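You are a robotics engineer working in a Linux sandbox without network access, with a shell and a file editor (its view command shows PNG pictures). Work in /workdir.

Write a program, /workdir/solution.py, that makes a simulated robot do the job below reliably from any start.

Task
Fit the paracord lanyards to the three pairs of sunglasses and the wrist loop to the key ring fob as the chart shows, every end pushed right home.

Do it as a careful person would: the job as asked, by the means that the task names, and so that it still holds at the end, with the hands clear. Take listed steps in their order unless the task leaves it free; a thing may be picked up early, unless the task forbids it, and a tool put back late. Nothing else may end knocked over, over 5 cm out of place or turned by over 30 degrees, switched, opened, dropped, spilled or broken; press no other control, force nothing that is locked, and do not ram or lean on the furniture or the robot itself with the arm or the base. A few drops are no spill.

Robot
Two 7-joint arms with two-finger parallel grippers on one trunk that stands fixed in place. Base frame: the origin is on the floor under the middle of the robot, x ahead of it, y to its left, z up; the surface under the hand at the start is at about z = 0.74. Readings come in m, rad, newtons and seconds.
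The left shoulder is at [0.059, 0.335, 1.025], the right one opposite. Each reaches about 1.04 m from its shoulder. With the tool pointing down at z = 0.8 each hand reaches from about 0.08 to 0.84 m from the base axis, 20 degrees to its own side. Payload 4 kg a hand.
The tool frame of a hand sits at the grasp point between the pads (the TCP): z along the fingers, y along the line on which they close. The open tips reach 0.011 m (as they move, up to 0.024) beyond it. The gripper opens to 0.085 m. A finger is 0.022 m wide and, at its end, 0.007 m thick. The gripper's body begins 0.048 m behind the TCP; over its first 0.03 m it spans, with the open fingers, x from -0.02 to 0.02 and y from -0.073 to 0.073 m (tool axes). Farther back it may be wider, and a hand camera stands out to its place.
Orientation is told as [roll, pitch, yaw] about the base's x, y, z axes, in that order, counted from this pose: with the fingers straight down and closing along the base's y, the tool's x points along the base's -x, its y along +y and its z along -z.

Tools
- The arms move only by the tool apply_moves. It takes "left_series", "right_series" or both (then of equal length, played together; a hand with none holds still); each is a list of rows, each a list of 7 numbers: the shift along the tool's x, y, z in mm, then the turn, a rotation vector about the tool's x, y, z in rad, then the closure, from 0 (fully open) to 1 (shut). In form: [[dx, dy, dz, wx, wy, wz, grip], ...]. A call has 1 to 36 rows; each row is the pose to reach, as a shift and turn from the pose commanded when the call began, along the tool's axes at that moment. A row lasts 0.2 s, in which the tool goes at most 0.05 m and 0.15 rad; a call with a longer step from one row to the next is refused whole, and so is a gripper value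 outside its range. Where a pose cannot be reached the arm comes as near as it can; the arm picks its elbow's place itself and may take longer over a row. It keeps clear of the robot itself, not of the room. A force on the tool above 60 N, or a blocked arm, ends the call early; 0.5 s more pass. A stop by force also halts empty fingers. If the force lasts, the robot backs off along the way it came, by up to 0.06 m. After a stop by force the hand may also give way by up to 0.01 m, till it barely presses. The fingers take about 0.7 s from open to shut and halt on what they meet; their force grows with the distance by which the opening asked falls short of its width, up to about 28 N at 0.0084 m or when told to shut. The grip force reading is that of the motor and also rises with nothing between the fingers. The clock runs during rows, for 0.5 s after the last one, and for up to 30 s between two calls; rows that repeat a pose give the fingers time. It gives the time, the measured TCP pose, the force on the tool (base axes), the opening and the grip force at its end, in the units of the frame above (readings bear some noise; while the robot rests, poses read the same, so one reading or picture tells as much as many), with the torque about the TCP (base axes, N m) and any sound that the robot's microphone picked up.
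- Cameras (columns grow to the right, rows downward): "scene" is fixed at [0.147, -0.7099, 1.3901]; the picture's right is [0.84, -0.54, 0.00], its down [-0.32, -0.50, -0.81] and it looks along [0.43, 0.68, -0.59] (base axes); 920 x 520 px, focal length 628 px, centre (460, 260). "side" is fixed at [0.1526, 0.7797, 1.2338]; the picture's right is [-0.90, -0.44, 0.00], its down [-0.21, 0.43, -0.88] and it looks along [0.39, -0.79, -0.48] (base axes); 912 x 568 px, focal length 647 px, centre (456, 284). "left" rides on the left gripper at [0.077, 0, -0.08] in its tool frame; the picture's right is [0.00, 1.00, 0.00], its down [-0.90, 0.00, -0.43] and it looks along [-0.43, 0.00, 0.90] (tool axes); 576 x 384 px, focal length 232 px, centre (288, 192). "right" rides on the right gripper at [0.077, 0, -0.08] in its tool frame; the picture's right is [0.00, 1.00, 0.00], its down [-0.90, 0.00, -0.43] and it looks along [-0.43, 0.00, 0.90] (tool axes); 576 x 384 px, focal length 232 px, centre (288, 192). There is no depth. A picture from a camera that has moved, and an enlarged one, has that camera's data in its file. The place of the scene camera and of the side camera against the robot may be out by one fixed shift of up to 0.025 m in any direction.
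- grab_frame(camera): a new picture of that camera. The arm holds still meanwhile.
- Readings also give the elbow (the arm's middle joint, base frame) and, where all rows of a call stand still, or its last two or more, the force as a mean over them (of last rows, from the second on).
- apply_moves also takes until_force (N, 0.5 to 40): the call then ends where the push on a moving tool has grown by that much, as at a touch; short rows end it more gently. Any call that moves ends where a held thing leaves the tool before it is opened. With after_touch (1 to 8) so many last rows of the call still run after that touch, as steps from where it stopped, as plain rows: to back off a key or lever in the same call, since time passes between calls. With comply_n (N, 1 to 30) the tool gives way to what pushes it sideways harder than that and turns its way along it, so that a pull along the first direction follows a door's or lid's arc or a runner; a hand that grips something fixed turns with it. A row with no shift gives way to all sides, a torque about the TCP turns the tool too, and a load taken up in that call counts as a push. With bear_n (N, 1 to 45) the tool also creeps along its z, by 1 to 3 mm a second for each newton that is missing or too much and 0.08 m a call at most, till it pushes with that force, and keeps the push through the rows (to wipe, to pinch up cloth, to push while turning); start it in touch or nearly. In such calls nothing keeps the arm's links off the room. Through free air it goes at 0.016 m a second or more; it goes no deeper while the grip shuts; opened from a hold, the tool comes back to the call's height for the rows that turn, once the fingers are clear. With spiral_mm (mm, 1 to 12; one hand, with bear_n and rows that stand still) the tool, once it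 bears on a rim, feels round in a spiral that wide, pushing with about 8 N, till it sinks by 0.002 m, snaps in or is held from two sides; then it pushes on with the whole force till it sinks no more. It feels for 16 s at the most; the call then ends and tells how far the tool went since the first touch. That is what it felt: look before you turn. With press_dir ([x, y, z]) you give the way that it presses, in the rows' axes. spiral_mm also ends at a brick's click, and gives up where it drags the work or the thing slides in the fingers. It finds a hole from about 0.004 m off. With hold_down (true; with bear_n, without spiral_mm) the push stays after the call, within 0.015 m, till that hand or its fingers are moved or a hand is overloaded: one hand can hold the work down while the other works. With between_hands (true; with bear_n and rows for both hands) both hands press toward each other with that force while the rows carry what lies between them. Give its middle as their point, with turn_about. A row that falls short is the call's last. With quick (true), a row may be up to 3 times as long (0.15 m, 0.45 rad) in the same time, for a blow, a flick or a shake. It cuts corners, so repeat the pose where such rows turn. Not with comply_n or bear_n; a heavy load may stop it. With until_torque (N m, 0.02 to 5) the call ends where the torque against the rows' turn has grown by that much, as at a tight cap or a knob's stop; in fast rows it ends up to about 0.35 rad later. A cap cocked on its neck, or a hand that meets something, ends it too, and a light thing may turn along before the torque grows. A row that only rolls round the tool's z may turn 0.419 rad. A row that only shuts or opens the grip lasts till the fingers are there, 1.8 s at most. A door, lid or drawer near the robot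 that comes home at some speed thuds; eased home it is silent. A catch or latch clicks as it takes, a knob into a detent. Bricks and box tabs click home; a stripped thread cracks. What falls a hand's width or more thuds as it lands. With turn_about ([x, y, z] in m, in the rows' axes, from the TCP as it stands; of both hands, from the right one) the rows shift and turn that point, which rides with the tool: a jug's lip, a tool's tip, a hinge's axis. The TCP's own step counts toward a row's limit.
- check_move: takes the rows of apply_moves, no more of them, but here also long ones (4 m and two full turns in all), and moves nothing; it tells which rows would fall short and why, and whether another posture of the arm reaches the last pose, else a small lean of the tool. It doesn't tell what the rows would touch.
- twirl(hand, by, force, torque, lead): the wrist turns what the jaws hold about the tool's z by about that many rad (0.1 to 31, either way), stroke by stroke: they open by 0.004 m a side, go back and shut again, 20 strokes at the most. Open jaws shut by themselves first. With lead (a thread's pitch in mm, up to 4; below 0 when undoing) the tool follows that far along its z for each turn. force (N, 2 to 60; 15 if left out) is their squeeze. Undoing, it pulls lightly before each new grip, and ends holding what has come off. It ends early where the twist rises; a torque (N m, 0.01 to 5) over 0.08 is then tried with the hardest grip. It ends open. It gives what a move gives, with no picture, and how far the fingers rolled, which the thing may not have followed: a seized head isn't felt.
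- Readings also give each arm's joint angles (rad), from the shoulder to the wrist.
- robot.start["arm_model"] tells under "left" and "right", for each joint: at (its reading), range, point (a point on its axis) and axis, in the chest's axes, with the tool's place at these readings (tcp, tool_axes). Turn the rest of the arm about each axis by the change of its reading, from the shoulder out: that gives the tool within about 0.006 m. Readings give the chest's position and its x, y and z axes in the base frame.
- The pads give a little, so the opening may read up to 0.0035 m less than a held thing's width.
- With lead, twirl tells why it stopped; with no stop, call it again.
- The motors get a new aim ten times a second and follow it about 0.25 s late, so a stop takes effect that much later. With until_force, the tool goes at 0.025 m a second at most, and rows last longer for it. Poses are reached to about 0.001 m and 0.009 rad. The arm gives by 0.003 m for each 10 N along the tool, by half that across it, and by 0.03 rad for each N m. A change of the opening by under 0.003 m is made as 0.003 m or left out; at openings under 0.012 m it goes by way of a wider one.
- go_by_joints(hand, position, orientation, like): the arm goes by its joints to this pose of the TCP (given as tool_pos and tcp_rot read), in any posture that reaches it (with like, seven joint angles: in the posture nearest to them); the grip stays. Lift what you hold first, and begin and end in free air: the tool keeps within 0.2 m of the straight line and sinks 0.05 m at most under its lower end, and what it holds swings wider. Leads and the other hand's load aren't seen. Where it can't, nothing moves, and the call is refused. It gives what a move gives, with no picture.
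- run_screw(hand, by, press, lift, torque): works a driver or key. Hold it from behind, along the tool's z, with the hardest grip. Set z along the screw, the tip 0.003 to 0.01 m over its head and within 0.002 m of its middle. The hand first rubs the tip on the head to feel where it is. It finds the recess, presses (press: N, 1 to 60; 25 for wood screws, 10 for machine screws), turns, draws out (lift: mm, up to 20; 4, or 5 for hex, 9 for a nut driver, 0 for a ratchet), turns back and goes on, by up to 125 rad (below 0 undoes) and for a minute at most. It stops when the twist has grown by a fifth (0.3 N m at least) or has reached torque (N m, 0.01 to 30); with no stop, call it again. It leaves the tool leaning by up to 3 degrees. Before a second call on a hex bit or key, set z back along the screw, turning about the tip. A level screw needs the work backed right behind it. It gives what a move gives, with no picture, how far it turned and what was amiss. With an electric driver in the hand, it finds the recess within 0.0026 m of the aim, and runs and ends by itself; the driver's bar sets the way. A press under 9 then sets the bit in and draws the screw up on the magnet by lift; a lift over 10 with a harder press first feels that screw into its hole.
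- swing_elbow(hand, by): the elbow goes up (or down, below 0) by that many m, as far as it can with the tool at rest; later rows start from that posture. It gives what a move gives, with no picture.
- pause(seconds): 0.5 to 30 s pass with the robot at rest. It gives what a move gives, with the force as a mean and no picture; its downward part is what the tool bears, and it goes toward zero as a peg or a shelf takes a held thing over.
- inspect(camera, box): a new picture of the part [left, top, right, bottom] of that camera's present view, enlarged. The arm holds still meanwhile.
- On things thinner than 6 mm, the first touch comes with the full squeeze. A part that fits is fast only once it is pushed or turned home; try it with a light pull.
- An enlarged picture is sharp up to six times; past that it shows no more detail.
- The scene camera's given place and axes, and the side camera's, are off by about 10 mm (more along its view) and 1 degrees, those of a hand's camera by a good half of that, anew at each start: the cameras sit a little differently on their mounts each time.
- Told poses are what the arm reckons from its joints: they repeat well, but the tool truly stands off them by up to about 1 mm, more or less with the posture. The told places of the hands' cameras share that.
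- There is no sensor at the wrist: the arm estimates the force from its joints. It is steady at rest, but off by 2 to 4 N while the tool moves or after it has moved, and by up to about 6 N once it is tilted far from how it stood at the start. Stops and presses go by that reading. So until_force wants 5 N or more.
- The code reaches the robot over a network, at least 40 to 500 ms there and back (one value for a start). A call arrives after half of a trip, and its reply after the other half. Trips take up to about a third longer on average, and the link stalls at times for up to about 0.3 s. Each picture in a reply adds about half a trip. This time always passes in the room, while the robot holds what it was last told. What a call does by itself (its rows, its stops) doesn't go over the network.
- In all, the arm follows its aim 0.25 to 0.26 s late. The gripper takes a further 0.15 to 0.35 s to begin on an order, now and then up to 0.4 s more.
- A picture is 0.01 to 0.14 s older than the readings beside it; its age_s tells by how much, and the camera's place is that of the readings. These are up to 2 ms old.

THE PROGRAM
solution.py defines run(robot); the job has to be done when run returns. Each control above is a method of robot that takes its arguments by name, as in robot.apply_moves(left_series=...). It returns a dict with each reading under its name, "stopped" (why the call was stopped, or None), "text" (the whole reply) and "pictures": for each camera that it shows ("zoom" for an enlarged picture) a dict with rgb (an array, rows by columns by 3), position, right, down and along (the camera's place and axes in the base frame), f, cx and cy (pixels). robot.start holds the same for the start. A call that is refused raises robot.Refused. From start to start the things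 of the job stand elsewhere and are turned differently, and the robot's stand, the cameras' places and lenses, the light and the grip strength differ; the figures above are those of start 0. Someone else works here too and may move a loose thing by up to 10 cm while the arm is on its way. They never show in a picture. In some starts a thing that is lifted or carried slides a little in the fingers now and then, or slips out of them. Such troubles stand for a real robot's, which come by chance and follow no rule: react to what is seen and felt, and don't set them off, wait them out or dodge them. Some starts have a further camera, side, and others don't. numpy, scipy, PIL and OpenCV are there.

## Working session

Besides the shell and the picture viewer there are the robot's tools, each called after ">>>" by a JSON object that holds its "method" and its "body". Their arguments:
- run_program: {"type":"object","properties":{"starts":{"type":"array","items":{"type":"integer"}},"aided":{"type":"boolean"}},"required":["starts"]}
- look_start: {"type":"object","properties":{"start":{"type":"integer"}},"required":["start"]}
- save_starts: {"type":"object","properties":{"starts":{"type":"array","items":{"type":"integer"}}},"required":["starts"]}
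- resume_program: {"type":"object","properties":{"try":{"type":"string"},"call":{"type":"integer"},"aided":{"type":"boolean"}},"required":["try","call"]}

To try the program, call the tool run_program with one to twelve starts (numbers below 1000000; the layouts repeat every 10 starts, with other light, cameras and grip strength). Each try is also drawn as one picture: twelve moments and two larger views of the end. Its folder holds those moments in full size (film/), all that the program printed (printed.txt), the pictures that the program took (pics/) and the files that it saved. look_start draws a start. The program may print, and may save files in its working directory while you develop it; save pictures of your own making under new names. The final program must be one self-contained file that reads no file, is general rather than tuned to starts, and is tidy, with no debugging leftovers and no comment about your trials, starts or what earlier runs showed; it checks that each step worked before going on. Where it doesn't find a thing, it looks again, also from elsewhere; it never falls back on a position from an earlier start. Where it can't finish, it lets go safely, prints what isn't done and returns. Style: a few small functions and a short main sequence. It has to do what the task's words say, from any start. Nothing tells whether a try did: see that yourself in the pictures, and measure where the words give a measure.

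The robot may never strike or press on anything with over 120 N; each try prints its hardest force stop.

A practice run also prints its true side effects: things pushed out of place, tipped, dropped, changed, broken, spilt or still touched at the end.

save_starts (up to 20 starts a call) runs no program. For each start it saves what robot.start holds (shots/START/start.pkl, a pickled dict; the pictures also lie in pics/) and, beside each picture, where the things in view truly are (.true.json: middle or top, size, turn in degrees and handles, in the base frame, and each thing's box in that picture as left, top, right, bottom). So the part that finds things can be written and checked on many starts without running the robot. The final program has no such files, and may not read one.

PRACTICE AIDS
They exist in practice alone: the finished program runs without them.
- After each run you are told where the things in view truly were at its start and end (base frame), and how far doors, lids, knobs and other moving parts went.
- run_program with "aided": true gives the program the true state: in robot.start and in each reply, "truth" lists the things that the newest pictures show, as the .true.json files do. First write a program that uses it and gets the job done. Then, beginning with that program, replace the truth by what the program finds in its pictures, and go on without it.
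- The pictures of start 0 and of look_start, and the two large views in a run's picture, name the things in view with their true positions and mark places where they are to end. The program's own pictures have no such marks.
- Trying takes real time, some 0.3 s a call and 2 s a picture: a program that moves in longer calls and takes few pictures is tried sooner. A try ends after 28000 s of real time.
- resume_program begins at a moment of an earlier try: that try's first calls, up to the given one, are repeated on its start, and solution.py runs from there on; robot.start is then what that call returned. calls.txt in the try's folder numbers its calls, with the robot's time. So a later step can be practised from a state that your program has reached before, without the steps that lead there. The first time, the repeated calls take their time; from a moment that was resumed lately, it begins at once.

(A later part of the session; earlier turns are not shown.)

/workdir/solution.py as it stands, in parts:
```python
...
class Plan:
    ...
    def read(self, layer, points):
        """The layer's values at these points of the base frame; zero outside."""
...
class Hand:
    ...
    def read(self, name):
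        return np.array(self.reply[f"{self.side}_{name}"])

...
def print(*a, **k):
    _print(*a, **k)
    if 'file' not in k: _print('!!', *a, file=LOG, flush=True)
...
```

View /workdir/v/m.png

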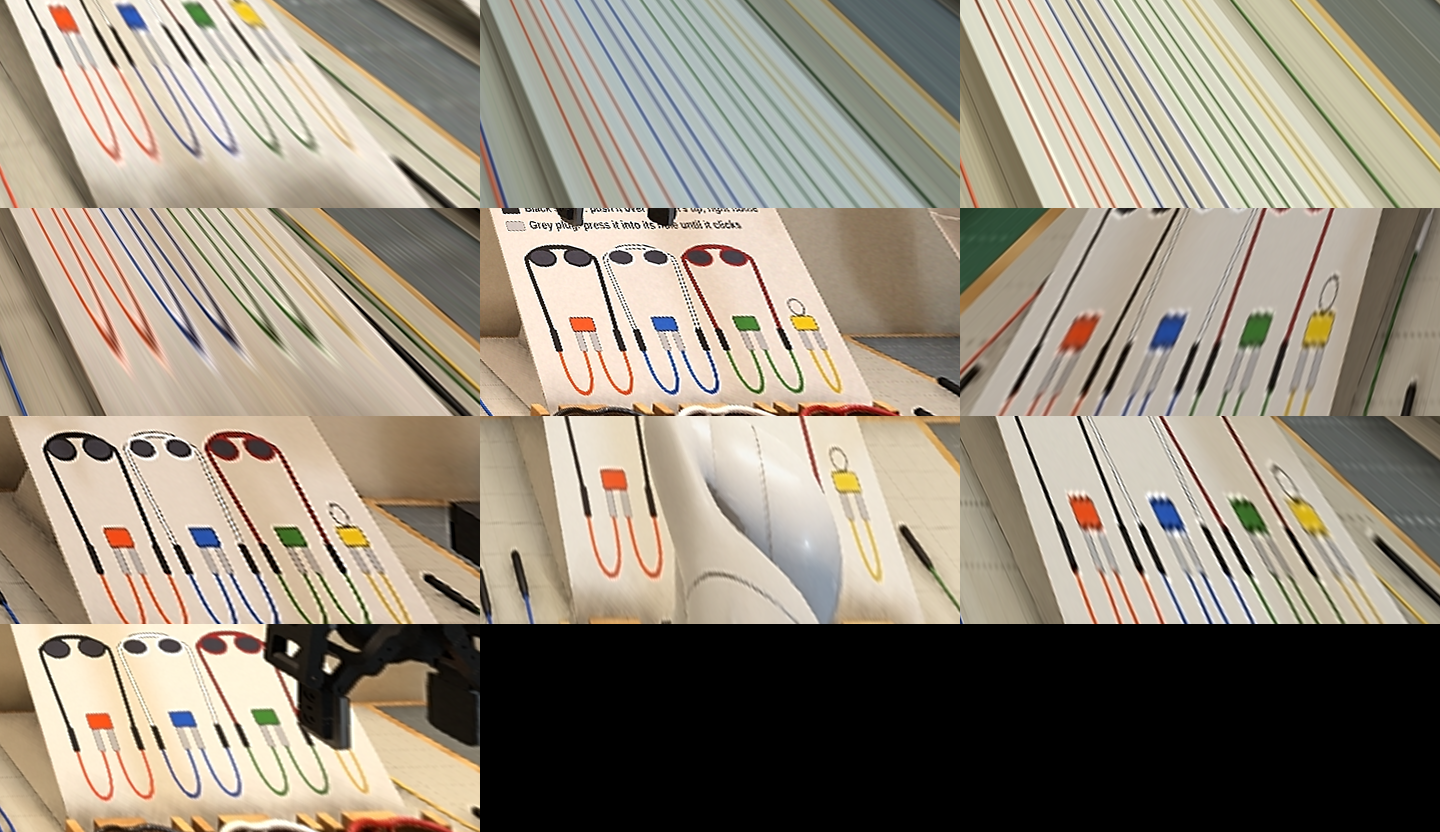

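```bash
cd /workdir && cat build.sh && ./build.sh final && python3 -m pyflakes solution.py 2>&1 | head; grep -nE "open\(|imwrite|pickle|truth|log\(\"|print\(" solution.py; cat src/b_cal.py src/c_ends.py src/f_setup.py
```

```text
#!/bin/bash
cd /workdir
cat src/[a-y]_*.py > solution.py
[ "$1" = final ] || cat src/z_debug.py >> solution.py
python3 -c "import ast;ast.parse(open('solution.py').read())" && wc -l solution.py
1134 solution.py
python3.13: No module named pyflakes
709:def footprint(frame, xs, ys):
714:    return inside(rack, footprint(grip, [-0.105, -0.03, 0.04], [-0.075, 0, 0.075]), (0.17, 1), (-0.295, 0.23))
719:    return not (inside(rack, footprint(grip, [-0.012, 0.012], [-0.017, 0, 0.017]), BOARD_X, (BOARD_Y[-1], BOARD_Y[1]))
720:                or inside(rack, footprint(grip, [-0.014, 0.014], [-0.035, 0, 0.035]), (-0.011, 0.17), (-0.208, 0.208))
721:                or inside(rack, footprint(grip, [-0.014, 0.014], [-0.043, 0.043]), (0.04, 0.17), (-0.222, 0.222))
1089:            print(f"{hand.side} hand: {trouble}")
1126:        print(f"Nothing is fitted: {trouble}")
1134:    print("Not fitted: " + ", ".join(left_over) if left_over else "All ends are home.")


# ---------------------------------------------------------------- calibration

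def features(view, frame):
    """Upright SIFT features of the view's top-down picture: their pixels, rough places and descriptions."""
    pitch, half = 0.0007, 0.2
    colours, shown = view.sample(grid(frame, (-half, half), (-half, half), pitch))
    grey = cv2.createCLAHE(2.0, (6, 6)).apply(cv2.cvtColor(colours, cv2.COLOR_RGB2GRAY).astype(np.uint8))
    sift = cv2.SIFT_create(1500, contrastThreshold=0.015, enable_precise_upscale=True)
    found = sift.detect(grey, cv2.erode(shown.astype(np.uint8), np.ones((15, 15), np.uint8)))
    upright = {key.pt: cv2.KeyPoint(*key.pt, key.size, 0, key.response, key.octave) for key in found}
    keys, descriptions = sift.compute(grey, list(upright.values()))
    if len(keys) < 10:
        raise Trouble("the camera shows too little to calibrate it")
    spots = np.array([key.pt for key in keys]) * pitch - half
    places = frame.at(spots[:, 1], spots[:, 0])
    return view.project(places), places, descriptions


def matches(one, other):
    """The pixels of the features that two views share."""
    near = np.linalg.norm(one[1][:, None] - other[1][None], axis=2) < 0.04
    pairs = cv2.BFMatcher().knnMatch(one[2], other[2], k=2, mask=near.astype(np.uint8))
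    good = [pair[0] for pair in pairs if len(pair) == 2 and pair[0].distance < 0.7 * pair[1].distance]
    return one[0][[m.queryIdx for m in good]], other[0][[m.trainIdx for m in good]]


def solve_mount(pictures, frame):
    """The error of the camera's mount that makes the rays to shared features meet."""
    found = [features(View(picture, np.zeros(6)), frame) for picture in pictures]
    shared = [(i, j, *matches(found[i], found[j])) for i in range(len(found)) for j in range(i)]

    def misses(mount):
        views, gaps = [View(picture, mount) for picture in pictures], []
        for i, j, pixels_i, pixels_j in shared:
            rays_i, rays_j = views[i].rays(pixels_i), views[j].rays(pixels_j)
            base = views[j].position - views[i].position
            spread = np.hypot(*(np.linalg.norm(np.cross(rays, base), axis=1) for rays in (rays_i, rays_j)))
            gaps.append(views[i].f * np.cross(rays_i, rays_j) @ base / spread)
        return np.concatenate(gaps)

    mount = np.zeros(6)
    for scale in (3.0, 1.0, 0.3):
        fit = least_squares(misses, mount, loss="cauchy", f_scale=scale, x_scale=0.01)
        mount = fit.x
    return mount, np.count_nonzero(np.abs(fit.fun) < 0.5)


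# ---------------------------------------------------------------- finding the cords' ends

@dataclass
class End:
    """A plug or sleeve. Its frame lies where the cord enters it, and points away from the cord."""
    frame: Frame
    colour: str
    kind: str
    score: float


class Plan:
    """A picture seen from straight above, at one height."""
    PITCH = 0.0005

    def __init__(self, view, cast, z):
        height, width = view.rgb.shape[:2]
        lowest = min(height, view.centre[1] + 0.13 * view.f)
        corners = view.on_level([(0, 0), (width, 0), (0, lowest), (width, lowest)], z)
        self.view, self.corner, size = view, corners.min(0), np.ptp(corners, axis=0)
        self.points = grid(Frame(self.corner, 0.0), (0, size[0]), (0, size[1]), self.PITCH)
        colours, self.shown = view.sample(self.points)
        self.image = cv2.GaussianBlur(colours / cast, (0, 0), 0.6)
        self.log = np.log(self.image + 12)
        brightest, dullest = self.image.max(2), self.image.min(2)
        pale = ramp(dullest / (brightest + 1), 0.55, 0.7)
        level = np.percentile(brightest[self.shown & (pale > 0.5)], 65) if (pale[self.shown] > 0.5).any() else 160
        # A plug may be no brighter than the mat, but its grey is always cooler.
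        self.cool = 2.5 * self.log[..., 2] - 1.5 * self.log[..., 0]
        around = cv2.blur(self.cool * pale, (91, 91)) / (cv2.blur(pale, (91, 91)) + 1e-3)
        # Where the mat is overexposed, the outline alone has to tell.
        around = np.minimum(around, np.log(250))
        self.body = {"plug": pale * ramp(self.cool - around, 0.02, 0.14), "sleeve": ramp(brightest / level, 0.48, 0.34)}
        # An overexposed orange or yellow is redder than it shows.
        vivid = self.image * (1 + ramp(colours, 240, 253) * np.float32([0.25, 0, 0]))
        self.cords = {colour: cv2.morphologyEx(tint(vivid, *hue), cv2.MORPH_TOPHAT, np.ones((29, 29))) * self.shown
                      for colour, hue in CORD_HUES.items()}
        self.any_cord = np.max(list(self.cords.values()), 0)
        sleeves = cv2.morphologyEx(self.body["sleeve"], cv2.MORPH_TOPHAT, np.ones((45, 45))) * self.shown
        self.clutter = np.maximum(self.any_cord, sleeves)

    def read(self, layer, points):
        """The layer's values at these points of the base frame; zero outside."""
        cells = ((points - self.corner)[..., 1::-1] / self.PITCH).astype(np.float32)
        flat, layer = cells.reshape(-1, cells.shape[-2], 2), layer.astype(np.float32, copy=False)
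        values = np.concatenate([cv2.remap(layer, flat[k:k + 30000], None, cv2.INTER_LINEAR)
                                 for k in range(0, len(flat), 30000)])
        return values.reshape(cells.shape[:-1] + layer.shape[2:])


def placed(origins, yaws, shape):
    """The points of a flat shape, laid down at each of these origins with its yaw."""
    cos, sin = np.cos(yaws)[:, None], np.sin(yaws)[:, None]
    x, y = np.asarray(shape, float).T
    return origins[:, None] + np.stack([cos * x - sin * y, sin * x + cos * y, 0 * cos * x], -1)


def patch(xs, ys):
    return [(x, y) for x in xs for y in ys]


def cord_stops(plan, colour):
    """Frames where a cord of this colour stops short."""
    cord = plan.cords[colour]
    solid = (cord > 0.5).astype(np.uint8)
    rim = plan.points[(solid > cv2.erode(solid, np.ones((2, 2), np.uint8)))][::2]
    if not len(rim):
        return []
    yaws = np.tile(np.radians(np.arange(0, 360, 15)), len(rim))
    origins = np.repeat(rim, 24, 0)
    behind = plan.read(cord, placed(origins, yaws, patch(-0.001 * np.arange(1, 10, 2), [-0.001, 0.001]))).mean(1)
    ahead = plan.read(cord, placed(origins, yaws, patch([0.002, 0.005, 0.009], [-0.003, 0, 0.003]))).mean(1)
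    scores, stops = behind - 2.5 * ahead, []
    while scores.max() > 0.55 and len(stops) < 25:
        best = scores.argmax()
        stops.append(Frame(origins[best], yaws[best]))
        same = (np.linalg.norm(origins - origins[best], axis=1) < 0.007) & (np.abs(wrap(yaws - yaws[best])) < 1.0)
        scores[same] = 0
    return stops


def outline_score(plan, origins, yaws, colour, kind):
    """How well an end of this kind, at each of these poses, explains the picture."""
    sight = Frame(origins.mean(0), yaws.mean()).local(plan.view.position)
    slant, widen = abs(sight[0] / sight[2]), np.hypot(1, sight[1] / sight[2])
    along = np.linspace(0.002, LENGTH[kind] - 0.002, 14)
    along = along[np.abs(along - 0.0213) > 0.001 + RADIUS * slant] if kind == "plug" else along
    radius = np.interp(along, *zip(*OUTLINE[kind])) * widen
    front = LENGTH[kind] + OUTLINE[kind][-1][1] * slant
    rim = np.vstack([np.c_[along, radius], np.c_[along, -radius], patch([front], [-0.001, -0.0003, 0.0003, 0.001])])
    outward = 0.001 * np.array([(0, 1)] * len(along) + [(0, -1)] * len(along) + [(1, 0)] * 4)
    inner, outer = placed(origins, yaws, rim - outward), placed(origins, yaws, rim + outward)
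    if kind == "plug":
        edge = np.tanh((plan.read(plan.cool, inner) - plan.read(plan.cool, outer)) / 0.1)
        edge += (0.4 - edge) * plan.read(plan.any_cord, outer)
    else:
        edge = np.tanh((plan.read(plan.log, outer) - plan.read(plan.log, inner)).max(2) / 0.6)
    inside = placed(origins, yaws, patch(np.linspace(0.002, LENGTH[kind] - 0.011, 6), [-0.0025, 0, 0.0025]))
    hidden = 0.002 * slant if sight[0] > 0 else 0.0
    cord = placed(origins, yaws, patch(-0.001 * np.array([1, 2, 4]) - hidden, [-0.0012, 0.0012]))
    whole = plan.read(plan.shown, placed(origins, yaws, rim)).min(1)
    filled = ramp(plan.read(plan.body[kind], inside).mean(1), 0.3, 0.9)
    return edge.mean(1) * filled * ramp(plan.read(plan.cords[colour], cord).mean(1), 0.1, 0.75) * whole


def best_pose(score, frame, stages):
    """Search coarse to fine round a frame. A stage gives the span and the number of steps for shift and for turn."""
    for shift, shifts, turn, turns in stages:
        offsets = np.linspace(-shift, shift, shifts)
        x, y, spin = (v.ravel() for v in np.meshgrid(offsets, offsets, np.linspace(-turn, turn, turns)))
        origins, yaws = frame.at(x, y), frame.yaw + spin
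        scores = score(origins, yaws)
        frame = Frame(origins[scores.argmax()], yaws[scores.argmax()])
        if scores.max() < 0.1:
            break
    return frame, scores.max()


def fit_end(plan, frame, colour, kind):
    stages = [(0.0036, 7, 0.6, 13), (0.001, 5, 0.2, 11), (0.0005, 5, 0.075, 11)]
    frame, score = best_pose(lambda *poses: outline_score(plan, *poses, colour, kind), frame, stages)
    return End(frame, colour, kind, score)


def distinct(ends):
    kept = []
    for end in sorted(ends, key=lambda end: -end.score):
        if all(np.linalg.norm(end.frame.at(0.012) - other.frame.at(0.012)) > 0.009 for other in kept):
            kept.append(end)
    return kept


def find_ends(plan):
    fits = [fit_end(plan, stop, colour, kind)
            for colour in CORD for stop in cord_stops(plan, colour) for kind in OUTLINE]
    return distinct(end for end in fits if end.score > LEAST_SCORE[end.kind])


def find_entry(view, cast, guess, kind):
    """Where the cord enters a held end, or None. Even in the shade a plug is paler than it, and a sleeve duller."""
    places, arc = grid(guess, (-0.008, 0.008), (-0.0026, 0.0026), 0.0002).reshape(-1, 1, 3), np.linspace(-1.2, 1.2, 15)

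    def on_arc(radius):
        rim = guess.at(0, radius * np.sin(arc), radius * np.cos(arc)) - guess.origin
        image = np.log(view.sample(places + rim)[0] / cast + 8)
        return (image.min(2) if kind == "plug" else -np.ptp(image, axis=2)).reshape(-1, 5, 3).mean(2)

    edge = np.mean([on_arc(CORD_RADIUS + margin) - on_arc(CORD_RADIUS - margin)
                    for margin in (0.0003, 0.0006, 0.0009)], 0).min(1)
    best = np.maximum(edge - 0.8 * edge.max(), 0)
    return best @ places[:, 0] / best.sum() if edge.max() > 0.12 else None


def find_front(view, cast, guess, kind):
    """How far along the frame a held end seems to reach: it is colourless, and the rack behind it is not."""
    radius, arc = OUTLINE[kind][-1][1], np.linspace(-0.9, 0.9, 13)
    xs = LENGTH[kind] + np.arange(-0.01, 0.01, 0.0002)
    image = view.sample(guess.at(xs[:, None], radius * np.sin(arc), radius * np.cos(arc)))[0] / cast
    vivid = (np.ptp(image, axis=2) / (image.max(2) + 40)).mean(1)
    return xs[np.convolve(vivid, np.repeat([1, -1], 8), "valid").argmax() + 8]


# ---------------------------------------------------------------- getting to know the rack

def find_rack(hands):
    """Look from high up, with either hand, till two pictures show the rack at one place."""
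    found = []
    for hand in hands:
        for x, y in ((0.48, 0.05), (0.55, 0.12), (0.62, 0.05), (0.58, 0.22), (0.42, 0.18)):
            hand.move(np.array([x, y * hand.out, 1.08]), 0.0, rest=1)
            rack = spot_rack(hand.look())
            if rack and any(np.linalg.norm(rack.origin - other.origin) < 0.03 for other in found if other):
                hand.park()
                return rack
            found.append(rack)
        hand.park()
    raise Trouble("the rack is not in sight")


def calibrate(hand):
    """Find the error of the camera's mount from several views of the rack's end."""
    centre, pictures = hand.rack.shifted(0.02, BOARD_Y[hand.out] - 0.04 * hand.out), []
    for x, y, height, roll, turn in ((0, 0, 0.24, 0, 0), (-0.06, -0.07, 0.21, 0, 0), (-0.02, 0.07, 0.27, 0, 0),
                                     (0, 0, 0.25, -0.4, 0), (0, 0, 0.24, 0, 1.57), (0, 0, 0.24, 0, 3.14)):
        hand.hover(centre.shifted(x, y * hand.out, 0, turn * hand.out), height, 0.05, roll * hand.out)
        pictures.append(hand.look().picture)
    hand.cast = colour_cast(pictures[0]["rgb"])
    hand.mount, agreeing = solve_mount(pictures, centre)
    if agreeing < 60:
        raise Trouble(f"the {hand.side} camera could not be calibrated")


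def see_block(hand, colour):
    """The frame at the top of a block's face, or the fob's. Where it is not in its nest, a wider look finds it."""
    spot = nest = hand.rack.shifted(BLOCK[0] / 2, NEST_Y[colour], BOARD_Z + BLOCK[2])
    for x, y in ((0.03, 0), (-0.05, 0), (0.06, 0.05), (0, -0.05), (0, 0.05)):
        block = find_block(hand.study(spot), colour, nest.yaw)
        if block:
            return block
        rough = find_block(hand.study(nest.shifted(x, y * hand.out), 0.28, zoom=1.8), colour, nest.yaw)
        if rough:
            middle = rough.at([BLOCK[0] / 2])
            on_board = inside(hand.rack, middle, BOARD_X, (BOARD_Y[-1], BOARD_Y[1]))
            spot = Frame(middle[0], nest.yaw).shifted(0, 0, 0 if on_board else -BOARD_Z)
    raise Trouble(f"the {colour} block is not in sight")


def measure_rack(hand):
    """Set the rack's frame right: its level by touching the table, its place by two blocks."""
    spots = [hand.rack.shifted(x, y * hand.out) for y in (0.08, 0.14, 0.02) for x in (-0.08, -0.11, -0.05)]
    survey = Survey(hand, [(-0.08, 0.08 * hand.out)])
    spot = min(spots, key=survey.crowding)
    hand.travel(spot.at(0, 0, 0.06), spot.yaw)
    if hand.shift(-0.06 * UP, step=0.002, until_force=6):
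        raise Trouble("the table is not where it should be")
    hand.rack = hand.rack.shifted(0, 0, hand.rack.local(hand.place)[2] - FINGER)
    colour = "orange" if hand.out > 0 else "green"
    blue, other = see_block(hand, "blue").origin, see_block(hand, colour).origin
    across = (other - blue) * hand.out
    if abs(np.linalg.norm(across) - abs(NEST_Y[colour])) > 0.004:
        raise Trouble("the blocks do not stand as they should")
    hand.rack = Frame(other, np.arctan2(-across[0], across[1])).shifted(0, -NEST_Y[colour], -BOARD_Z - BLOCK[2])


def get_ready(hand, rack):
    hand.rack = rack
    calibrate(hand)
    measure_rack(hand)
    return True
```

```bash
cd /workdir && python3 - <<'EOF'
import ast,re
s=open('solution.py').read(); t=ast.parse(s)
names=[n.name for n in ast.walk(t) if isinstance(n,(ast.FunctionDef,ast.ClassDef))]
for n in t.body:
    if isinstance(n,ast.Assign): names+=[x.id for x in ast.walk(n.targets[0]) if isinstance(x,ast.Name)]
    if isinstance(n,(ast.Import,ast.ImportFrom)): names+=[a.asname or a.name for a in n.names]
print([n for n in names if len(re.findall(r'\b'+n+r'\b',s))<2 and not n.startswith('__')])
for f in ast.walk(t):
    if isinstance(f,ast.FunctionDef):
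        used={x.id for x in ast.walk(f) if isinstance(x,ast.Name)}
        u=[a.arg for a in f.args.args if a.arg not in used and a.arg!='self']
        if u: print(f.name,u)
print(max(map(len,s.split('\n'))))
EOF
cp solution.py final_068.py; md5sum solution.py
```

```text
[]
120
670f3ff241b7bd6ab469d85efcf15e50  solution.py
```

>>> {"method": "run_program", "body": {"starts": [260,261,262,263,264,265,266,267,268,269]}}

```text
start 260: the program ran to its end; ended at 793 s after 463 calls; force stops 0; side effects: none; picture: runs/068_start260/film.png
truly, at the start (base frame, m): orange lanyard cord middle [0.497, 0.394, 0.743]; orange cord sleeve middle [0.648, 0.386, 0.746], turned -92.0 degrees; orange cord plug middle [0.348, 0.399, 0.746], turned -93.0 degrees; orange lanyard cord middle [0.618, 0.25, 0.744]; orange cord plug middle [0.478, 0.285, 0.746], turned -125.0 degrees; orange cord sleeve middle [0.763, 0.213, 0.746], turned -104.0 degrees; blue lanyard cord middle [0.449, 0.262, 0.747]; blue cord sleeve middle [0.554, 0.27, 0.746], turned -76.0 degrees; blue cord plug middle [0.43, 0.199, 0.746], turned 36.0 degrees; blue lanyard cord middle [0.521, 0.285, 0.743]; blue cord plug middle [0.424, 0.255, 0.746], turned -55.0 degrees; blue cord sleeve middle [0.625, 0.292, 0.746], turned -86.0 degrees; green lanyard cord middle [0.492, -0.301, 0.743]; green cord sleeve middle [0.642, -0.304, 0.746], turned -92.0 degrees; green cord plug middle [0.343, -0.296, 0.746], turned -92.0 degrees; green lanyard cord middle [0.594, -0.369, 0.743]
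truly, at the end (base frame, m): orange lanyard cord middle [0.397, 0.203, 0.751]; orange cord sleeve middle [0.47, 0.222, 0.779], turned -85.0 degrees; orange cord plug middle [0.471, 0.173, 0.76], turned 91.0 degrees; orange lanyard cord middle [0.402, 0.139, 0.751]; orange cord plug middle [0.471, 0.148, 0.76], turned 91.0 degrees; orange cord sleeve middle [0.46, 0.111, 0.78], turned 90.0 degrees; blue lanyard cord middle [0.404, -0.01, 0.751]; blue cord sleeve middle [0.462, -0.04, 0.78], turned -92.0 degrees; blue cord plug middle [0.471, 0.0, 0.76], turned 91.0 degrees; blue lanyard cord middle [0.397, 0.045, 0.754]; blue cord plug middle [0.471, 0.025, 0.76], turned 89.0 degrees; blue cord sleeve middle [0.468, 0.072, 0.779], turned -92.0 degrees; green lanyard cord middle [0.422, -0.138, 0.751]; green cord sleeve middle [0.461, -0.084, 0.78], turned 67.0 degrees; green cord plug middle [0.471, -0.122, 0.76], turned 89.0 degrees; green lanyard cord middle [0.397, -0.165, 0.753]
All ends are home.

start 261: the program ran to its end; ended at 853 s after 457 calls; force stops 0; side effects: none; picture: runs/068_start261/film.png
truly, at the start (base frame, m): orange lanyard cord middle [0.554, 0.288, 0.743]; orange cord sleeve middle [0.705, 0.282, 0.746], turned -91.0 degrees; orange cord plug middle [0.405, 0.29, 0.746], turned -91.0 degrees; orange lanyard cord middle [0.659, 0.164, 0.744]; orange cord plug middle [0.52, 0.182, 0.746], turned -103.0 degrees; orange cord sleeve middle [0.795, 0.132, 0.746], turned -96.0 degrees; blue lanyard cord middle [0.554, 0.239, 0.743]; blue cord sleeve middle [0.704, 0.25, 0.746], turned -86.0 degrees; blue cord plug middle [0.405, 0.231, 0.746], turned -86.0 degrees; blue lanyard cord middle [0.641, 0.154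, 0.743]; blue cord plug middle [0.493, 0.147, 0.746], turned -88.0 degrees; blue cord sleeve middle [0.791, 0.16, 0.746], turned -87.0 degrees; green lanyard cord middle [0.701, -0.418, 0.746]; green cord sleeve middle [0.799, -0.378, 0.746], turned -91.0 degrees; green cord plug middle [0.707, -0.406, 0.747], turned 25.0 degrees; green lanyard cord middle [0.551, -0.406, 0.743]
truly, at the end (base frame, m): orange lanyard cord middle [0.446, 0.102, 0.751]; orange cord sleeve middle [0.519, 0.121, 0.78], turned 85.0 degrees; orange cord plug middle [0.521, 0.073, 0.76], turned 92.0 degrees; orange lanyard cord middle [0.454, 0.04, 0.75]; orange cord plug middle [0.521, 0.048, 0.76], turned 91.0 degrees; orange cord sleeve middle [0.511, 0.009, 0.78], turned -90.0 degrees; blue lanyard cord middle [0.447, -0.111, 0.752]; blue cord sleeve middle [0.512, -0.141, 0.78], turned -93.0 degrees; blue cord plug middle [0.521, -0.101, 0.76], turned 81.0 degrees; blue lanyard cord middle [0.455, -0.037, 0.752]; blue cord plug middle [0.521, -0.075, 0.76], turned -89.0 degrees; blue cord sleeve middle [0.518, -0.029, 0.779], turned -92.0 degrees; green lanyard cord middle [0.448, -0.262, 0.753]; green cord sleeve middle [0.52, -0.296, 0.779], turned -86.0 degrees; green cord plug middle [0.521, -0.246, 0.76], turned -91.0 degrees; green lanyard cord middle [0.46, -0.222, 0.751]
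All ends are home.

start 262: the program ran to its end; ended at 832 s after 444 calls; force stops 0; side effects: none; picture: runs/068_start262/film.png
truly, at the start (base frame, m): orange lanyard cord middle [0.556, 0.392, 0.743]; orange cord sleeve middle [0.707, 0.383, 0.746], turned -92.0 degrees; orange cord plug middle [0.407, 0.395, 0.746], turned -92.0 degrees; orange lanyard cord middle [0.633, 0.244, 0.743]; orange cord plug middle [0.484, 0.246, 0.746], turned -91.0 degrees; orange cord sleeve middle [0.784, 0.241, 0.746], turned -91.0 degrees; blue lanyard cord middle [0.555, 0.335, 0.743]; blue cord sleeve middle [0.704, 0.313, 0.746], turned -99.0 degrees; blue cord plug middle [0.408, 0.359, 0.746], turned -99.0 degrees; blue lanyard cord middle [0.623, 0.275, 0.743]; blue cord plug middle [0.474, 0.274, 0.746], turned -90.0 degrees; blue cord sleeve middle [0.773, 0.275, 0.746], turned -90.0 degrees; green lanyard cord middle [0.599, -0.287, 0.743]; green cord sleeve middle [0.75, -0.294, 0.746], turned -93.0 degrees; green cord plug middle [0.45, -0.279, 0.746], turned -93.0 degrees; green lanyard cord middle [0.541, -0.315, 0.743]
truly, at the end (base frame, m): orange lanyard cord middle [0.448, 0.208, 0.751]; orange cord sleeve middle [0.521, 0.226, 0.779], turned 69.0 degrees; orange cord plug middle [0.521, 0.173, 0.76], turned 91.0 degrees; orange lanyard cord middle [0.448, 0.141, 0.751]; orange cord plug middle [0.521, 0.148, 0.76], turned 91.0 degrees; orange cord sleeve middle [0.506, 0.115, 0.78], turned -103.0 degrees; blue lanyard cord middle [0.447, 0.055, 0.752]; blue cord sleeve middle [0.519, 0.073, 0.779], turned -84.0 degrees; blue cord plug middle [0.521, 0.025, 0.76], turned 91.0 degrees; blue lanyard cord middle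 [0.453, -0.009, 0.751]; blue cord plug middle [0.521, 0.0, 0.76], turned 91.0 degrees; blue cord sleeve middle [0.511, -0.039, 0.78], turned 103.0 degrees; green lanyard cord middle [0.45, -0.098, 0.751]; green cord sleeve middle [0.51, -0.085, 0.78], turned 87.0 degrees; green cord plug middle [0.521, -0.121, 0.76], turned 88.0 degrees; green lanyard cord middle [0.447, -0.178, 0.752]
All ends are home.

start 263: the program ran to its end; ended at 852 s after 508 calls; force stops 0; side effects: none; picture: runs/068_start263/film.png
truly, at the start (base frame, m): orange lanyard cord middle [0.601, 0.336, 0.743]; orange cord sleeve middle [0.749, 0.344, 0.746], turned -95.0 degrees; orange cord plug middle [0.453, 0.329, 0.746], turned -86.0 degrees; orange lanyard cord middle [0.502, 0.382, 0.743]; orange cord plug middle [0.353, 0.384, 0.746], turned -91.0 degrees; orange cord sleeve middle [0.652, 0.379, 0.746], turned -90.0 degrees; blue lanyard cord middle [0.536, 0.358, 0.744]; blue cord sleeve middle [0.658, 0.403, 0.749], turned 4.0 degrees; blue cord plug middle [0.389, 0.349, 0.746], turned -78.0 degrees; blue lanyard cord middle [0.538, 0.291, 0.743]; blue cord plug middle [0.389, 0.292, 0.746], turned -90.0 degrees; blue cord sleeve middle [0.688, 0.289, 0.746], turned -90.0 degrees; green lanyard cord middle [0.515, -0.248, 0.743]; green cord sleeve middle [0.665, -0.257, 0.746], turned -94.0 degrees; green cord plug middle [0.366, -0.237, 0.746], turned -94.0 degrees; green lanyard cord middle [0.641, -0.292, 0.743]
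truly, at the end (base frame, m): orange lanyard cord middle [0.397, 0.249, 0.751]; orange cord sleeve middle [0.47, 0.272, 0.779], turned 79.0 degrees; orange cord plug middle [0.471, 0.223, 0.76], turned 91.0 degrees; orange lanyard cord middle [0.392, 0.178, 0.752]; orange cord plug middle [0.471, 0.198, 0.76], turned 91.0 degrees; orange cord sleeve middle [0.46, 0.16, 0.78], turned -94.0 degrees; blue lanyard cord middle [0.397, 0.105, 0.752]; blue cord sleeve middle [0.469, 0.123, 0.779], turned -92.0 degrees; blue cord plug middle [0.471, 0.075, 0.76], turned 91.0 degrees; blue lanyard cord middle [0.403, 0.041, 0.751]; blue cord plug middle [0.471, 0.05, 0.76], turned 91.0 degrees; blue cord sleeve middle [0.461, 0.011, 0.78], turned -114.0 degrees; green lanyard cord middle [0.403, -0.067, 0.75]; green cord sleeve middle [0.461, -0.034, 0.78], turned 87.0 degrees; green cord plug middle [0.471, -0.071, 0.76], turned 88.0 degrees; green lanyard cord middle [0.397, -0.124, 0.753]
right hand: the left yellow plug did not snap home
All ends are home.

start 264: the program ran to its end; ended at 1263 s after 675 calls; force stops 0; side effects: none; picture: runs/068_start264/film.png
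truly, at the start (base frame, m): orange lanyard cord middle [0.493, 0.44, 0.744]; orange cord sleeve middle [0.606, 0.458, 0.746], turned 156.0 degrees; orange cord plug middle [0.403, 0.444, 0.746], turned 163.0 degrees; orange lanyard cord middle [0.439, 0.433, 0.744]; orange cord plug middle [0.393, 0.414, 0.746], turned 3.0 degrees; orange cord sleeve middle [0.454, 0.326, 0.746], turned -145.0 degrees; blue lanyard cord middle [0.593, 0.395, 0.743]; blue cord sleeve middle [0.722, 0.448, 0.746], turned -74.0 degrees; blue cord plug middle [0.458, 0.352, 0.746], turned -65.0 degrees; blue lanyard cord middle [0.527, 0.294, 0.743]; blue cord plug middle [0.378, 0.292, 0.746], turned -90.0 degrees; blue cord sleeve middle [0.678, 0.293, 0.746], turned -90.0 degrees; green lanyard cord middle [0.45, -0.228, 0.743]; green cord sleeve middle [0.598, -0.257, 0.746], turned -101.0 degrees; green cord plug middle [0.304, -0.199, 0.746], turned -101.0 degrees; green lanyard cord middle [0.523, -0.299, 0.743]
truly, at the end (base frame, m): orange lanyard cord middle [0.352, 0.153, 0.76]; orange cord sleeve middle [0.418, 0.152, 0.779], turned -86.0 degrees; orange cord plug middle [0.421, 0.198, 0.76], turned 92.0 degrees; orange lanyard cord middle [0.344, 0.272, 0.745]; orange cord plug middle [0.421, 0.223, 0.76], turned 91.0 degrees; orange cord sleeve middle [0.36, 0.394, 0.746], turned 178.0 degrees; blue lanyard cord middle [0.375, 0.144, 0.745]; blue cord sleeve middle [0.39, 0.235, 0.746], turned 97.0 degrees; blue cord plug middle [0.421, 0.076, 0.76], turned 88.0 degrees; blue lanyard cord middle [0.332, 0.118, 0.745]; blue cord plug middle [0.42, 0.052, 0.76], turned 87.0 degrees; blue cord sleeve middle [0.316, 0.193, 0.751], turned -136.0 degrees; green lanyard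 cord middle [0.35, -0.05, 0.751]; green cord sleeve middle [0.411, -0.034, 0.78], turned 110.0 degrees; green cord plug middle [0.421, -0.072, 0.76], turned 89.0 degrees; green lanyard cord middle [0.352, -0.14, 0.751]
left hand: the tip for the left blue sleeve is not in sight
left hand: the blue sleeve is no longer where it lay
left hand: the tip for the left blue sleeve is not in sight
left hand: the tip for the left blue sleeve is not in sight
left hand: the tip for the left orange sleeve is not in sight
left hand: the tip for the left orange sleeve is not in sight
left hand: the tip for the left orange sleeve is not in sight
left hand: the tip for the left orange sleeve is not in sight
left hand: the tip for the left orange sleeve is not in sight
left hand: the tip for the left orange sleeve is not in sight
left hand: the tip for the left orange sleeve is not in sight
left hand: the tip for the left orange sleeve is not in sight
Not fitted: left blue sleeve, left orange sleeve

start 265: the program ran to its end; ended at 901 s after 501 calls; force stops 0; side effects: none; picture: runs/068_start265/film.png
truly, at the start (base frame, m): orange lanyard cord middle [0.685, 0.345, 0.743]; orange cord sleeve middle [0.836, 0.35, 0.746], turned -87.0 degrees; orange cord plug middle [0.537, 0.335, 0.746], turned -87.0 degrees; orange lanyard cord middle [0.768, 0.278, 0.743]; orange cord plug middle [0.621, 0.303, 0.746], turned -100.0 degrees; orange cord sleeve middle [0.916, 0.25, 0.746], turned -100.0 degrees; blue lanyard cord middle [0.699, 0.242, 0.743]; blue cord sleeve middle [0.85, 0.243, 0.746], turned -90.0 degrees; blue cord plug middle [0.55, 0.244, 0.746], turned -90.0 degrees; blue lanyard cord middle [0.672, 0.202, 0.743]; blue cord plug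 middle [0.524, 0.213, 0.746], turned -94.0 degrees; blue cord sleeve middle [0.822, 0.19, 0.746], turned -94.0 degrees; green lanyard cord middle [0.84, -0.351, 0.744]; green cord sleeve middle [0.883, -0.44, 0.746], turned -107.0 degrees; green cord plug middle [0.932, -0.297, 0.746], turned 84.0 degrees; green lanyard cord middle [0.691, -0.366, 0.743]
truly, at the end (base frame, m): orange lanyard cord middle [0.546, 0.147, 0.753]; orange cord sleeve middle [0.619, 0.17, 0.78], turned 86.0 degrees; orange cord plug middle [0.621, 0.123, 0.76], turned 91.0 degrees; orange lanyard cord middle [0.555, 0.089, 0.751]; orange cord plug middle [0.621, 0.098, 0.76], turned 92.0 degrees; orange cord sleeve middle [0.612, 0.059, 0.78], turned 175.0 degrees; blue lanyard cord middle [0.546, 0.003, 0.752]; blue cord sleeve middle [0.618, 0.021, 0.78], turned 87.0 degrees; blue cord plug middle [0.621, -0.025, 0.76], turned 91.0 degrees; blue lanyard cord middle [0.554, -0.059, 0.751]; blue cord plug middle [0.621, -0.05, 0.76], turned 92.0 degrees; blue cord sleeve middle [0.613, -0.091, 0.78], turned -96.0 degrees; green lanyard cord middle [0.55, -0.214, 0.752]; green cord sleeve middle [0.619, -0.244, 0.779], turned -87.0 degrees; green cord plug middle [0.621, -0.196, 0.76], turned -121.0 degrees; green lanyard cord middle [0.546, -0.158, 0.751]
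All ends are home.

start 266: the program ran to its end; ended at 833 s after 496 calls; force stops 0; side effects: none; picture: runs/068_start266/film.png
truly, at the start (base frame, m): orange lanyard cord middle [0.736, 0.337, 0.743]; orange cord sleeve middle [0.887, 0.332, 0.746], turned -91.0 degrees; orange cord plug middle [0.587, 0.337, 0.746], turned -91.0 degrees; orange lanyard cord middle [0.665, 0.403, 0.743]; orange cord plug middle [0.516, 0.402, 0.746], turned -90.0 degrees; orange cord sleeve middle [0.816, 0.403, 0.746], turned -90.0 degrees; blue lanyard cord middle [0.612, 0.378, 0.743]; blue cord sleeve middle [0.762, 0.365, 0.746], turned -96.0 degrees; blue cord plug middle [0.464, 0.395, 0.746], turned -96.0 degrees; blue lanyard cord middle [0.67, 0.311, 0.743]; blue cord plug middle [0.521, 0.315, 0.746], turned -92.0 degrees; blue cord sleeve middle [0.82, 0.304, 0.746], turned -92.0 degrees; green lanyard cord middle [0.657, -0.299, 0.743]; green cord sleeve middle [0.797, -0.352, 0.746], turned -111.0 degrees; green cord plug middle [0.518, -0.245, 0.746], turned -111.0 degrees; green lanyard cord middle [0.676, -0.301, 0.743]
truly, at the end (base frame, m): orange lanyard cord middle [0.504, 0.19, 0.751]; orange cord sleeve middle [0.56, 0.161, 0.78], turned -96.0 degrees; orange cord plug middle [0.571, 0.198, 0.76], turned 92.0 degrees; orange lanyard cord middle [0.498, 0.236, 0.753]; orange cord plug middle [0.571, 0.223, 0.76], turned 91.0 degrees; orange cord sleeve middle [0.57, 0.272, 0.779], turned 120.0 degrees; blue lanyard cord middle [0.496, 0.103, 0.752]; blue cord sleeve middle [0.568, 0.122, 0.78], turned 85.0 degrees; blue cord plug middle [0.571, 0.075, 0.76], turned 91.0 degrees; blue lanyard cord middle [0.504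, 0.04, 0.751]; blue cord plug middle [0.571, 0.049, 0.76], turned 93.0 degrees; blue cord sleeve middle [0.562, 0.01, 0.78], turned -68.0 degrees; green lanyard cord middle [0.495, -0.052, 0.751]; green cord sleeve middle [0.561, -0.033, 0.78], turned 89.0 degrees; green cord plug middle [0.571, -0.072, 0.76], turned 89.0 degrees; green lanyard cord middle [0.496, -0.12, 0.753]
right hand: the left green plug has slid in the fingers
All ends are home.

start 267: the program ran to its end; ended at 859 s after 506 calls; force stops 0; side effects: none; picture: runs/068_start267/film.png
truly, at the start (base frame, m): orange lanyard cord middle [0.682, 0.334, 0.743]; orange cord sleeve middle [0.833, 0.334, 0.746], turned -89.0 degrees; orange cord plug middle [0.533, 0.329, 0.746], turned -89.0 degrees; orange lanyard cord middle [0.717, 0.269, 0.743]; orange cord plug middle [0.568, 0.27, 0.746], turned -91.0 degrees; orange cord sleeve middle [0.867, 0.266, 0.746], turned -91.0 degrees; blue lanyard cord middle [0.668, 0.249, 0.743]; blue cord sleeve middle [0.818, 0.25, 0.746], turned -90.0 degrees; blue cord plug middle [0.519, 0.25, 0.746], turned -90.0 degrees; blue lanyard cord middle [0.682, 0.204, 0.743]; blue cord plug middle [0.533, 0.208, 0.746], turned -92.0 degrees; blue cord sleeve middle [0.833, 0.198, 0.746], turned -92.0 degrees; green lanyard cord middle [0.707, -0.33, 0.743]; green cord sleeve middle [0.858, -0.332, 0.746], turned -91.0 degrees; green cord plug middle [0.558, -0.327, 0.746], turned -91.0 degrees; green lanyard cord middle [0.641, -0.428, 0.743]
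truly, at the end (base frame, m): orange lanyard cord middle [0.547, 0.146, 0.752]; orange cord sleeve middle [0.62, 0.172, 0.779], turned -92.0 degrees; orange cord plug middle [0.621, 0.123, 0.76], turned 91.0 degrees; orange lanyard cord middle [0.55, 0.077, 0.751]; orange cord plug middle [0.621, 0.098, 0.76], turned 91.0 degrees; orange cord sleeve middle [0.61, 0.061, 0.78], turned 77.0 degrees; blue lanyard cord middle [0.547, 0.006, 0.752]; blue cord sleeve middle [0.619, 0.023, 0.779], turned -100.0 degrees; blue cord plug middle [0.621, -0.025, 0.76], turned 91.0 degrees; blue lanyard cord middle [0.552, -0.058, 0.751]; blue cord plug middle [0.621, -0.05, 0.76], turned 91.0 degrees; blue cord sleeve middle [0.611, -0.088, 0.78], turned 62.0 degrees; green lanyard cord middle [0.555, -0.171, 0.751]; green cord sleeve middle [0.612, -0.131, 0.78], turned 90.0 degrees; green cord plug middle [0.621, -0.171, 0.76], turned 88.0 degrees; green lanyard cord middle [0.552, -0.223, 0.752]
right hand: the end is not between the fingers
All ends are home.

start 268: the program ran to its end; ended at 744 s after 440 calls; force stops 0; side effects: none; picture: runs/068_start268/film.png
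truly, at the start (base frame, m): orange lanyard cord middle [0.692, 0.412, 0.748]; orange cord sleeve middle [0.794, 0.306, 0.749], turned 22.0 degrees; orange cord plug middle [0.566, 0.485, 0.746], turned -100.0 degrees; orange lanyard cord middle [0.773, 0.462, 0.743]; orange cord plug middle [0.627, 0.45, 0.746], turned -85.0 degrees; orange cord sleeve middle [0.918, 0.483, 0.746], turned -84.0 degrees; blue lanyard cord middle [0.645, 0.422, 0.743]; blue cord sleeve middle [0.795, 0.413, 0.746], turned -94.0 degrees; blue cord plug middle [0.496, 0.434, 0.746], turned -94.0 degrees; blue lanyard cord middle [0.73, 0.377, 0.743]; blue cord plug middle [0.581, 0.377, 0.746], turned -91.0 degrees; blue cord sleeve middle [0.88, 0.374, 0.746], turned -91.0 degrees; green lanyard cord middle [0.678, -0.19, 0.743]; green cord sleeve middle [0.829, -0.195, 0.746], turned -92.0 degrees; green cord plug middle [0.53, -0.183, 0.746], turned -92.0 degrees; green lanyard cord middle [0.708, -0.266, 0.744]
truly, at the end (base frame, m): orange lanyard cord middle [0.557, 0.238, 0.751]; orange cord sleeve middle [0.614, 0.205, 0.78], turned -87.0 degrees; orange cord plug middle [0.621, 0.248, 0.76], turned 91.0 degrees; orange lanyard cord middle [0.546, 0.291, 0.752]; orange cord plug middle [0.621, 0.273, 0.76], turned 91.0 degrees; orange cord sleeve middle [0.616, 0.317, 0.78], turned -88.0 degrees; blue lanyard cord middle [0.545, 0.151, 0.751]; blue cord sleeve middle [0.615, 0.168, 0.779], turned -109.0 degrees; blue cord plug middle [0.621, 0.125, 0.76], turned 91.0 degrees; blue lanyard cord middle [0.554, 0.086, 0.751]; blue cord plug middle [0.62, 0.1, 0.76], turned 90.0 degrees; blue cord sleeve middle [0.616, 0.056, 0.779], turned -95.0 degrees; green lanyard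 cord middle [0.551, 0.003, 0.751]; green cord sleeve middle [0.613, 0.019, 0.78], turned 78.0 degrees; green cord plug middle [0.621, -0.021, 0.76], turned 88.0 degrees; green lanyard cord middle [0.546, -0.071, 0.752]
All ends are home.

start 269: the program ran to its end; ended at 761 s after 459 calls; force stops 0; side effects: none; picture: runs/068_start269/film.png
truly, at the start (base frame, m): orange lanyard cord middle [0.603, 0.33, 0.743]; orange cord sleeve middle [0.753, 0.319, 0.746], turned -93.0 degrees; orange cord plug middle [0.454, 0.336, 0.746], turned -93.0 degrees; orange lanyard cord middle [0.624, 0.291, 0.743]; orange cord plug middle [0.475, 0.305, 0.746], turned -96.0 degrees; orange cord sleeve middle [0.773, 0.274, 0.746], turned -96.0 degrees; blue lanyard cord middle [0.667, 0.238, 0.744]; blue cord sleeve middle [0.807, 0.213, 0.746], turned -95.0 degrees; blue cord plug middle [0.531, 0.246, 0.746], turned -89.0 degrees; blue lanyard cord middle [0.61, 0.224, 0.743]; blue cord plug middle [0.462, 0.214, 0.746], turned -87.0 degrees; blue cord sleeve middle [0.759, 0.232, 0.746], turned -85.0 degrees; green lanyard cord middle [0.61, -0.382, 0.747]; green cord sleeve middle [0.697, -0.375, 0.746], turned -82.0 degrees; green cord plug middle [0.505, -0.363, 0.746], turned -94.0 degrees; green lanyard cord middle [0.543, -0.359, 0.743]
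truly, at the end (base frame, m): orange lanyard cord middle [0.446, 0.15, 0.751]; orange cord sleeve middle [0.519, 0.171, 0.779], turned -92.0 degrees; orange cord plug middle [0.521, 0.123, 0.76], turned 91.0 degrees; orange lanyard cord middle [0.452, 0.086, 0.75]; orange cord plug middle [0.521, 0.098, 0.76], turned 92.0 degrees; orange cord sleeve middle [0.511, 0.06, 0.78], turned -94.0 degrees; blue lanyard cord middle [0.445, 0.002, 0.752]; blue cord sleeve middle [0.517, 0.021, 0.78], turned -76.0 degrees; blue cord plug middle [0.521, -0.025, 0.76], turned 91.0 degrees; blue lanyard cord middle [0.454, -0.061, 0.751]; blue cord plug middle [0.521, -0.05, 0.76], turned 91.0 degrees; blue cord sleeve middle [0.513, -0.091, 0.78], turned -85.0 degrees; green lanyard cord middle [0.448, -0.217, 0.753]; green cord sleeve middle [0.521, -0.248, 0.779], turned -117.0 degrees; green cord plug middle [0.521, -0.196, 0.76], turned 88.0 degrees; green lanyard cord middle [0.46, -0.173, 0.751]
All ends are home.
```

View /workdir/runs/068_start264/film.png

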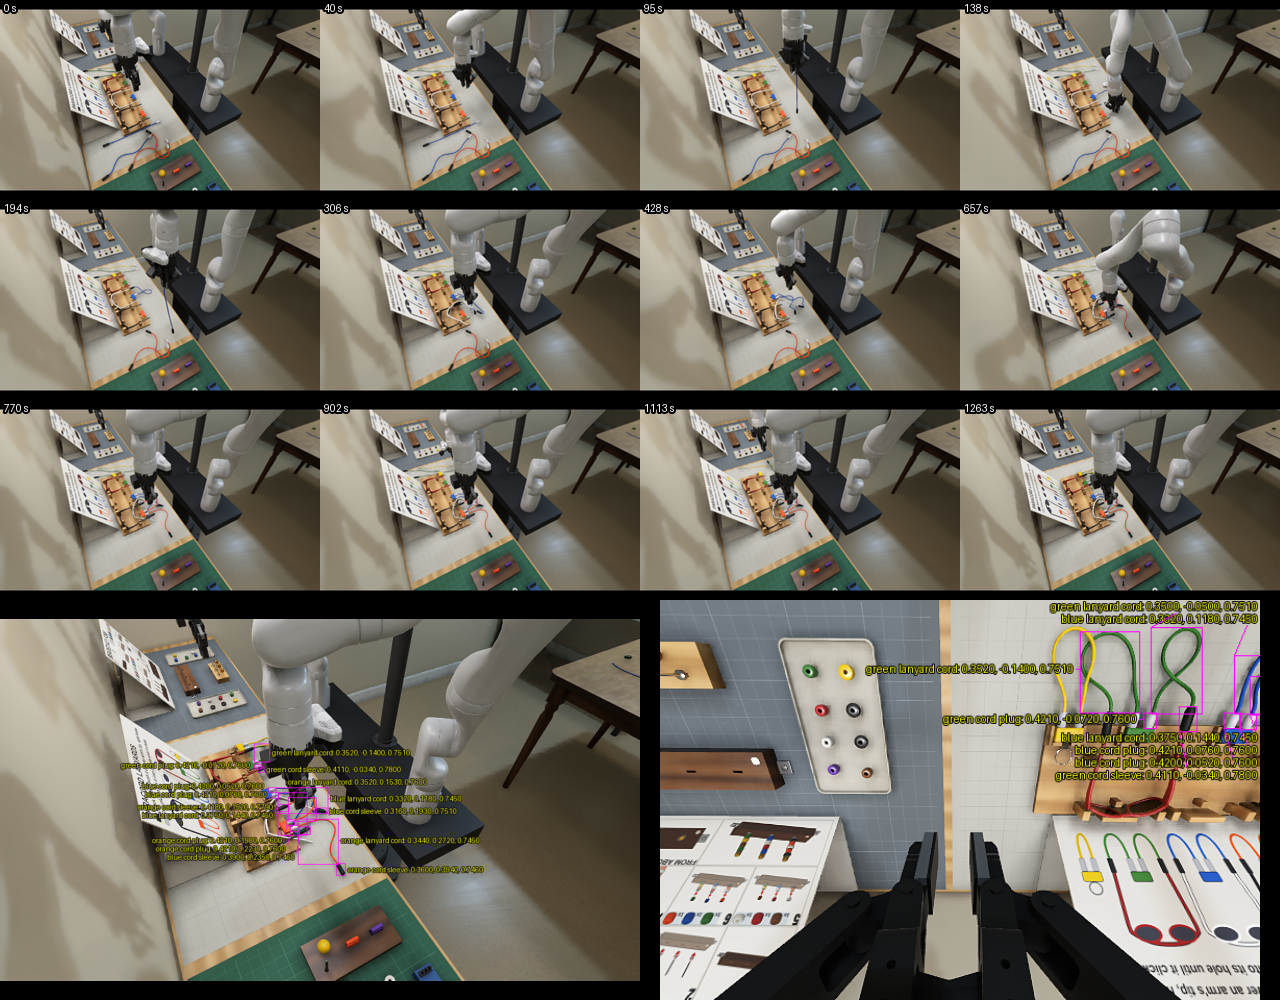

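```bash
cd /workdir && ls runs/068_start264 runs/068_start264/film | head -30; ls runs/068_start264/pics | wc -l; ls runs/068_start264/pics | grep png | tr '\n' ' ' | cut -c1-2500
```

```text
runs/068_start264:
calls.txt
film
film.png
pics
printed.txt
solution.py

runs/068_start264/film:
00_0s.png
01_40s.png
02_95s.png
03_138s.png
04_194s.png
05_306s.png
06_428s.png
07_657s.png
08_770s.png
09_902s.png
10_1113s.png
11_1263s.png
324
000_left.png 000_right.png 000_scene.png 000_side.png 005_left.png 008_left.png 012_left.png 014_left.png 016_left.png 019_left.png 021_left.png 024_left.png 028_zoom.png 034_zoom.png 037_zoom.png 039_zoom.png 042_zoom.png 045_zoom.png 049_zoom.png 053_zoom.png 072_zoom.png 085_zoom.png 088_zoom.png 090_zoom.png 097_zoom.png 106_zoom.png 109_zoom.png 112_zoom.png 116_zoom.png 119_zoom.png 136_zoom.png 149_zoom.png 151_zoom.png 153_zoom.png 155_zoom.png 174_zoom.png 176_zoom.png 178_zoom.png 180_zoom.png 182_zoom.png 188_zoom.png 190_zoom.png 195_zoom.png 203_zoom.png 221_zoom.png 223_zoom.png 241_zoom.png 243_zoom.png 260_zoom.png 262_zoom.png 264_zoom.png 266_zoom.png 268_zoom.png 274_zoom.png 276_zoom.png 278_zoom.png 280_zoom.png 282_zoom.png 288_zoom.png 290_zoom.png 293_zoom.png 296_zoom.png 298_zoom.png 301_zoom.png 315_zoom.png 323_zoom.png 325_zoom.png 327_zoom.png 333_zoom.png 345_zoom.png 347_zoom.png 350_zoom.png 353_zoom.png 357_zoom.png 373_zoom.png 384_zoom.png 386_zoom.png 388_zoom.png 390_zoom.png 392_zoom.png 398_zoom.png 400_zoom.png 402_zoom.png 404_zoom.png 406_zoom.png 411_zoom.png 413_zoom.png 415_zoom.png 417_zoom.png 419_zoom.png 424_zoom.png 426_zoom.png 429_zoom.png 431_zoom.png 433_zoom.png 438_zoom.png 440_zoom.png 442_zoom.png 444_zoom.png 446_zoom.png 451_zoom.png 453_zoom.png 455_zoom.png 457_zoom.png 459_zoom.png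 465_zoom.png 467_zoom.png 469_zoom.png 471_zoom.png 473_zoom.png 478_zoom.png 480_zoom.png 482_zoom.png 484_zoom.png 486_zoom.png 493_right.png 495_right.png 498_right.png 500_right.png 502_right.png 504_right.png 507_zoom.png 512_zoom.png 514_zoom.png 516_zoom.png 528_zoom.png 530_zoom.png 532_zoom.png 535_zoom.png 538_zoom.png 540_zoom.png 542_zoom.png 545_zoom.png 560_zoom.png 571_zoom.png 574_zoom.png 576_zoom.png 582_zoom.png 589_zoom.png 591_zoom.png 594_zoom.png 597_zoom.png 620_zoom.png 622_zoom.png 625_zoom.png 628_zoom.png 632_zoom.png 647_zoom.png 658_zoom.png 661_zoom.png 663_zoom.png 669_zoom.png 676_zoom.png 678_zoom.png 681_zoom.png 684_zoom.png 687_zoom.png 702_zoom.png 713_zoom.png 715_zoom.png 717_zoom.png 724_zoom.png 
```

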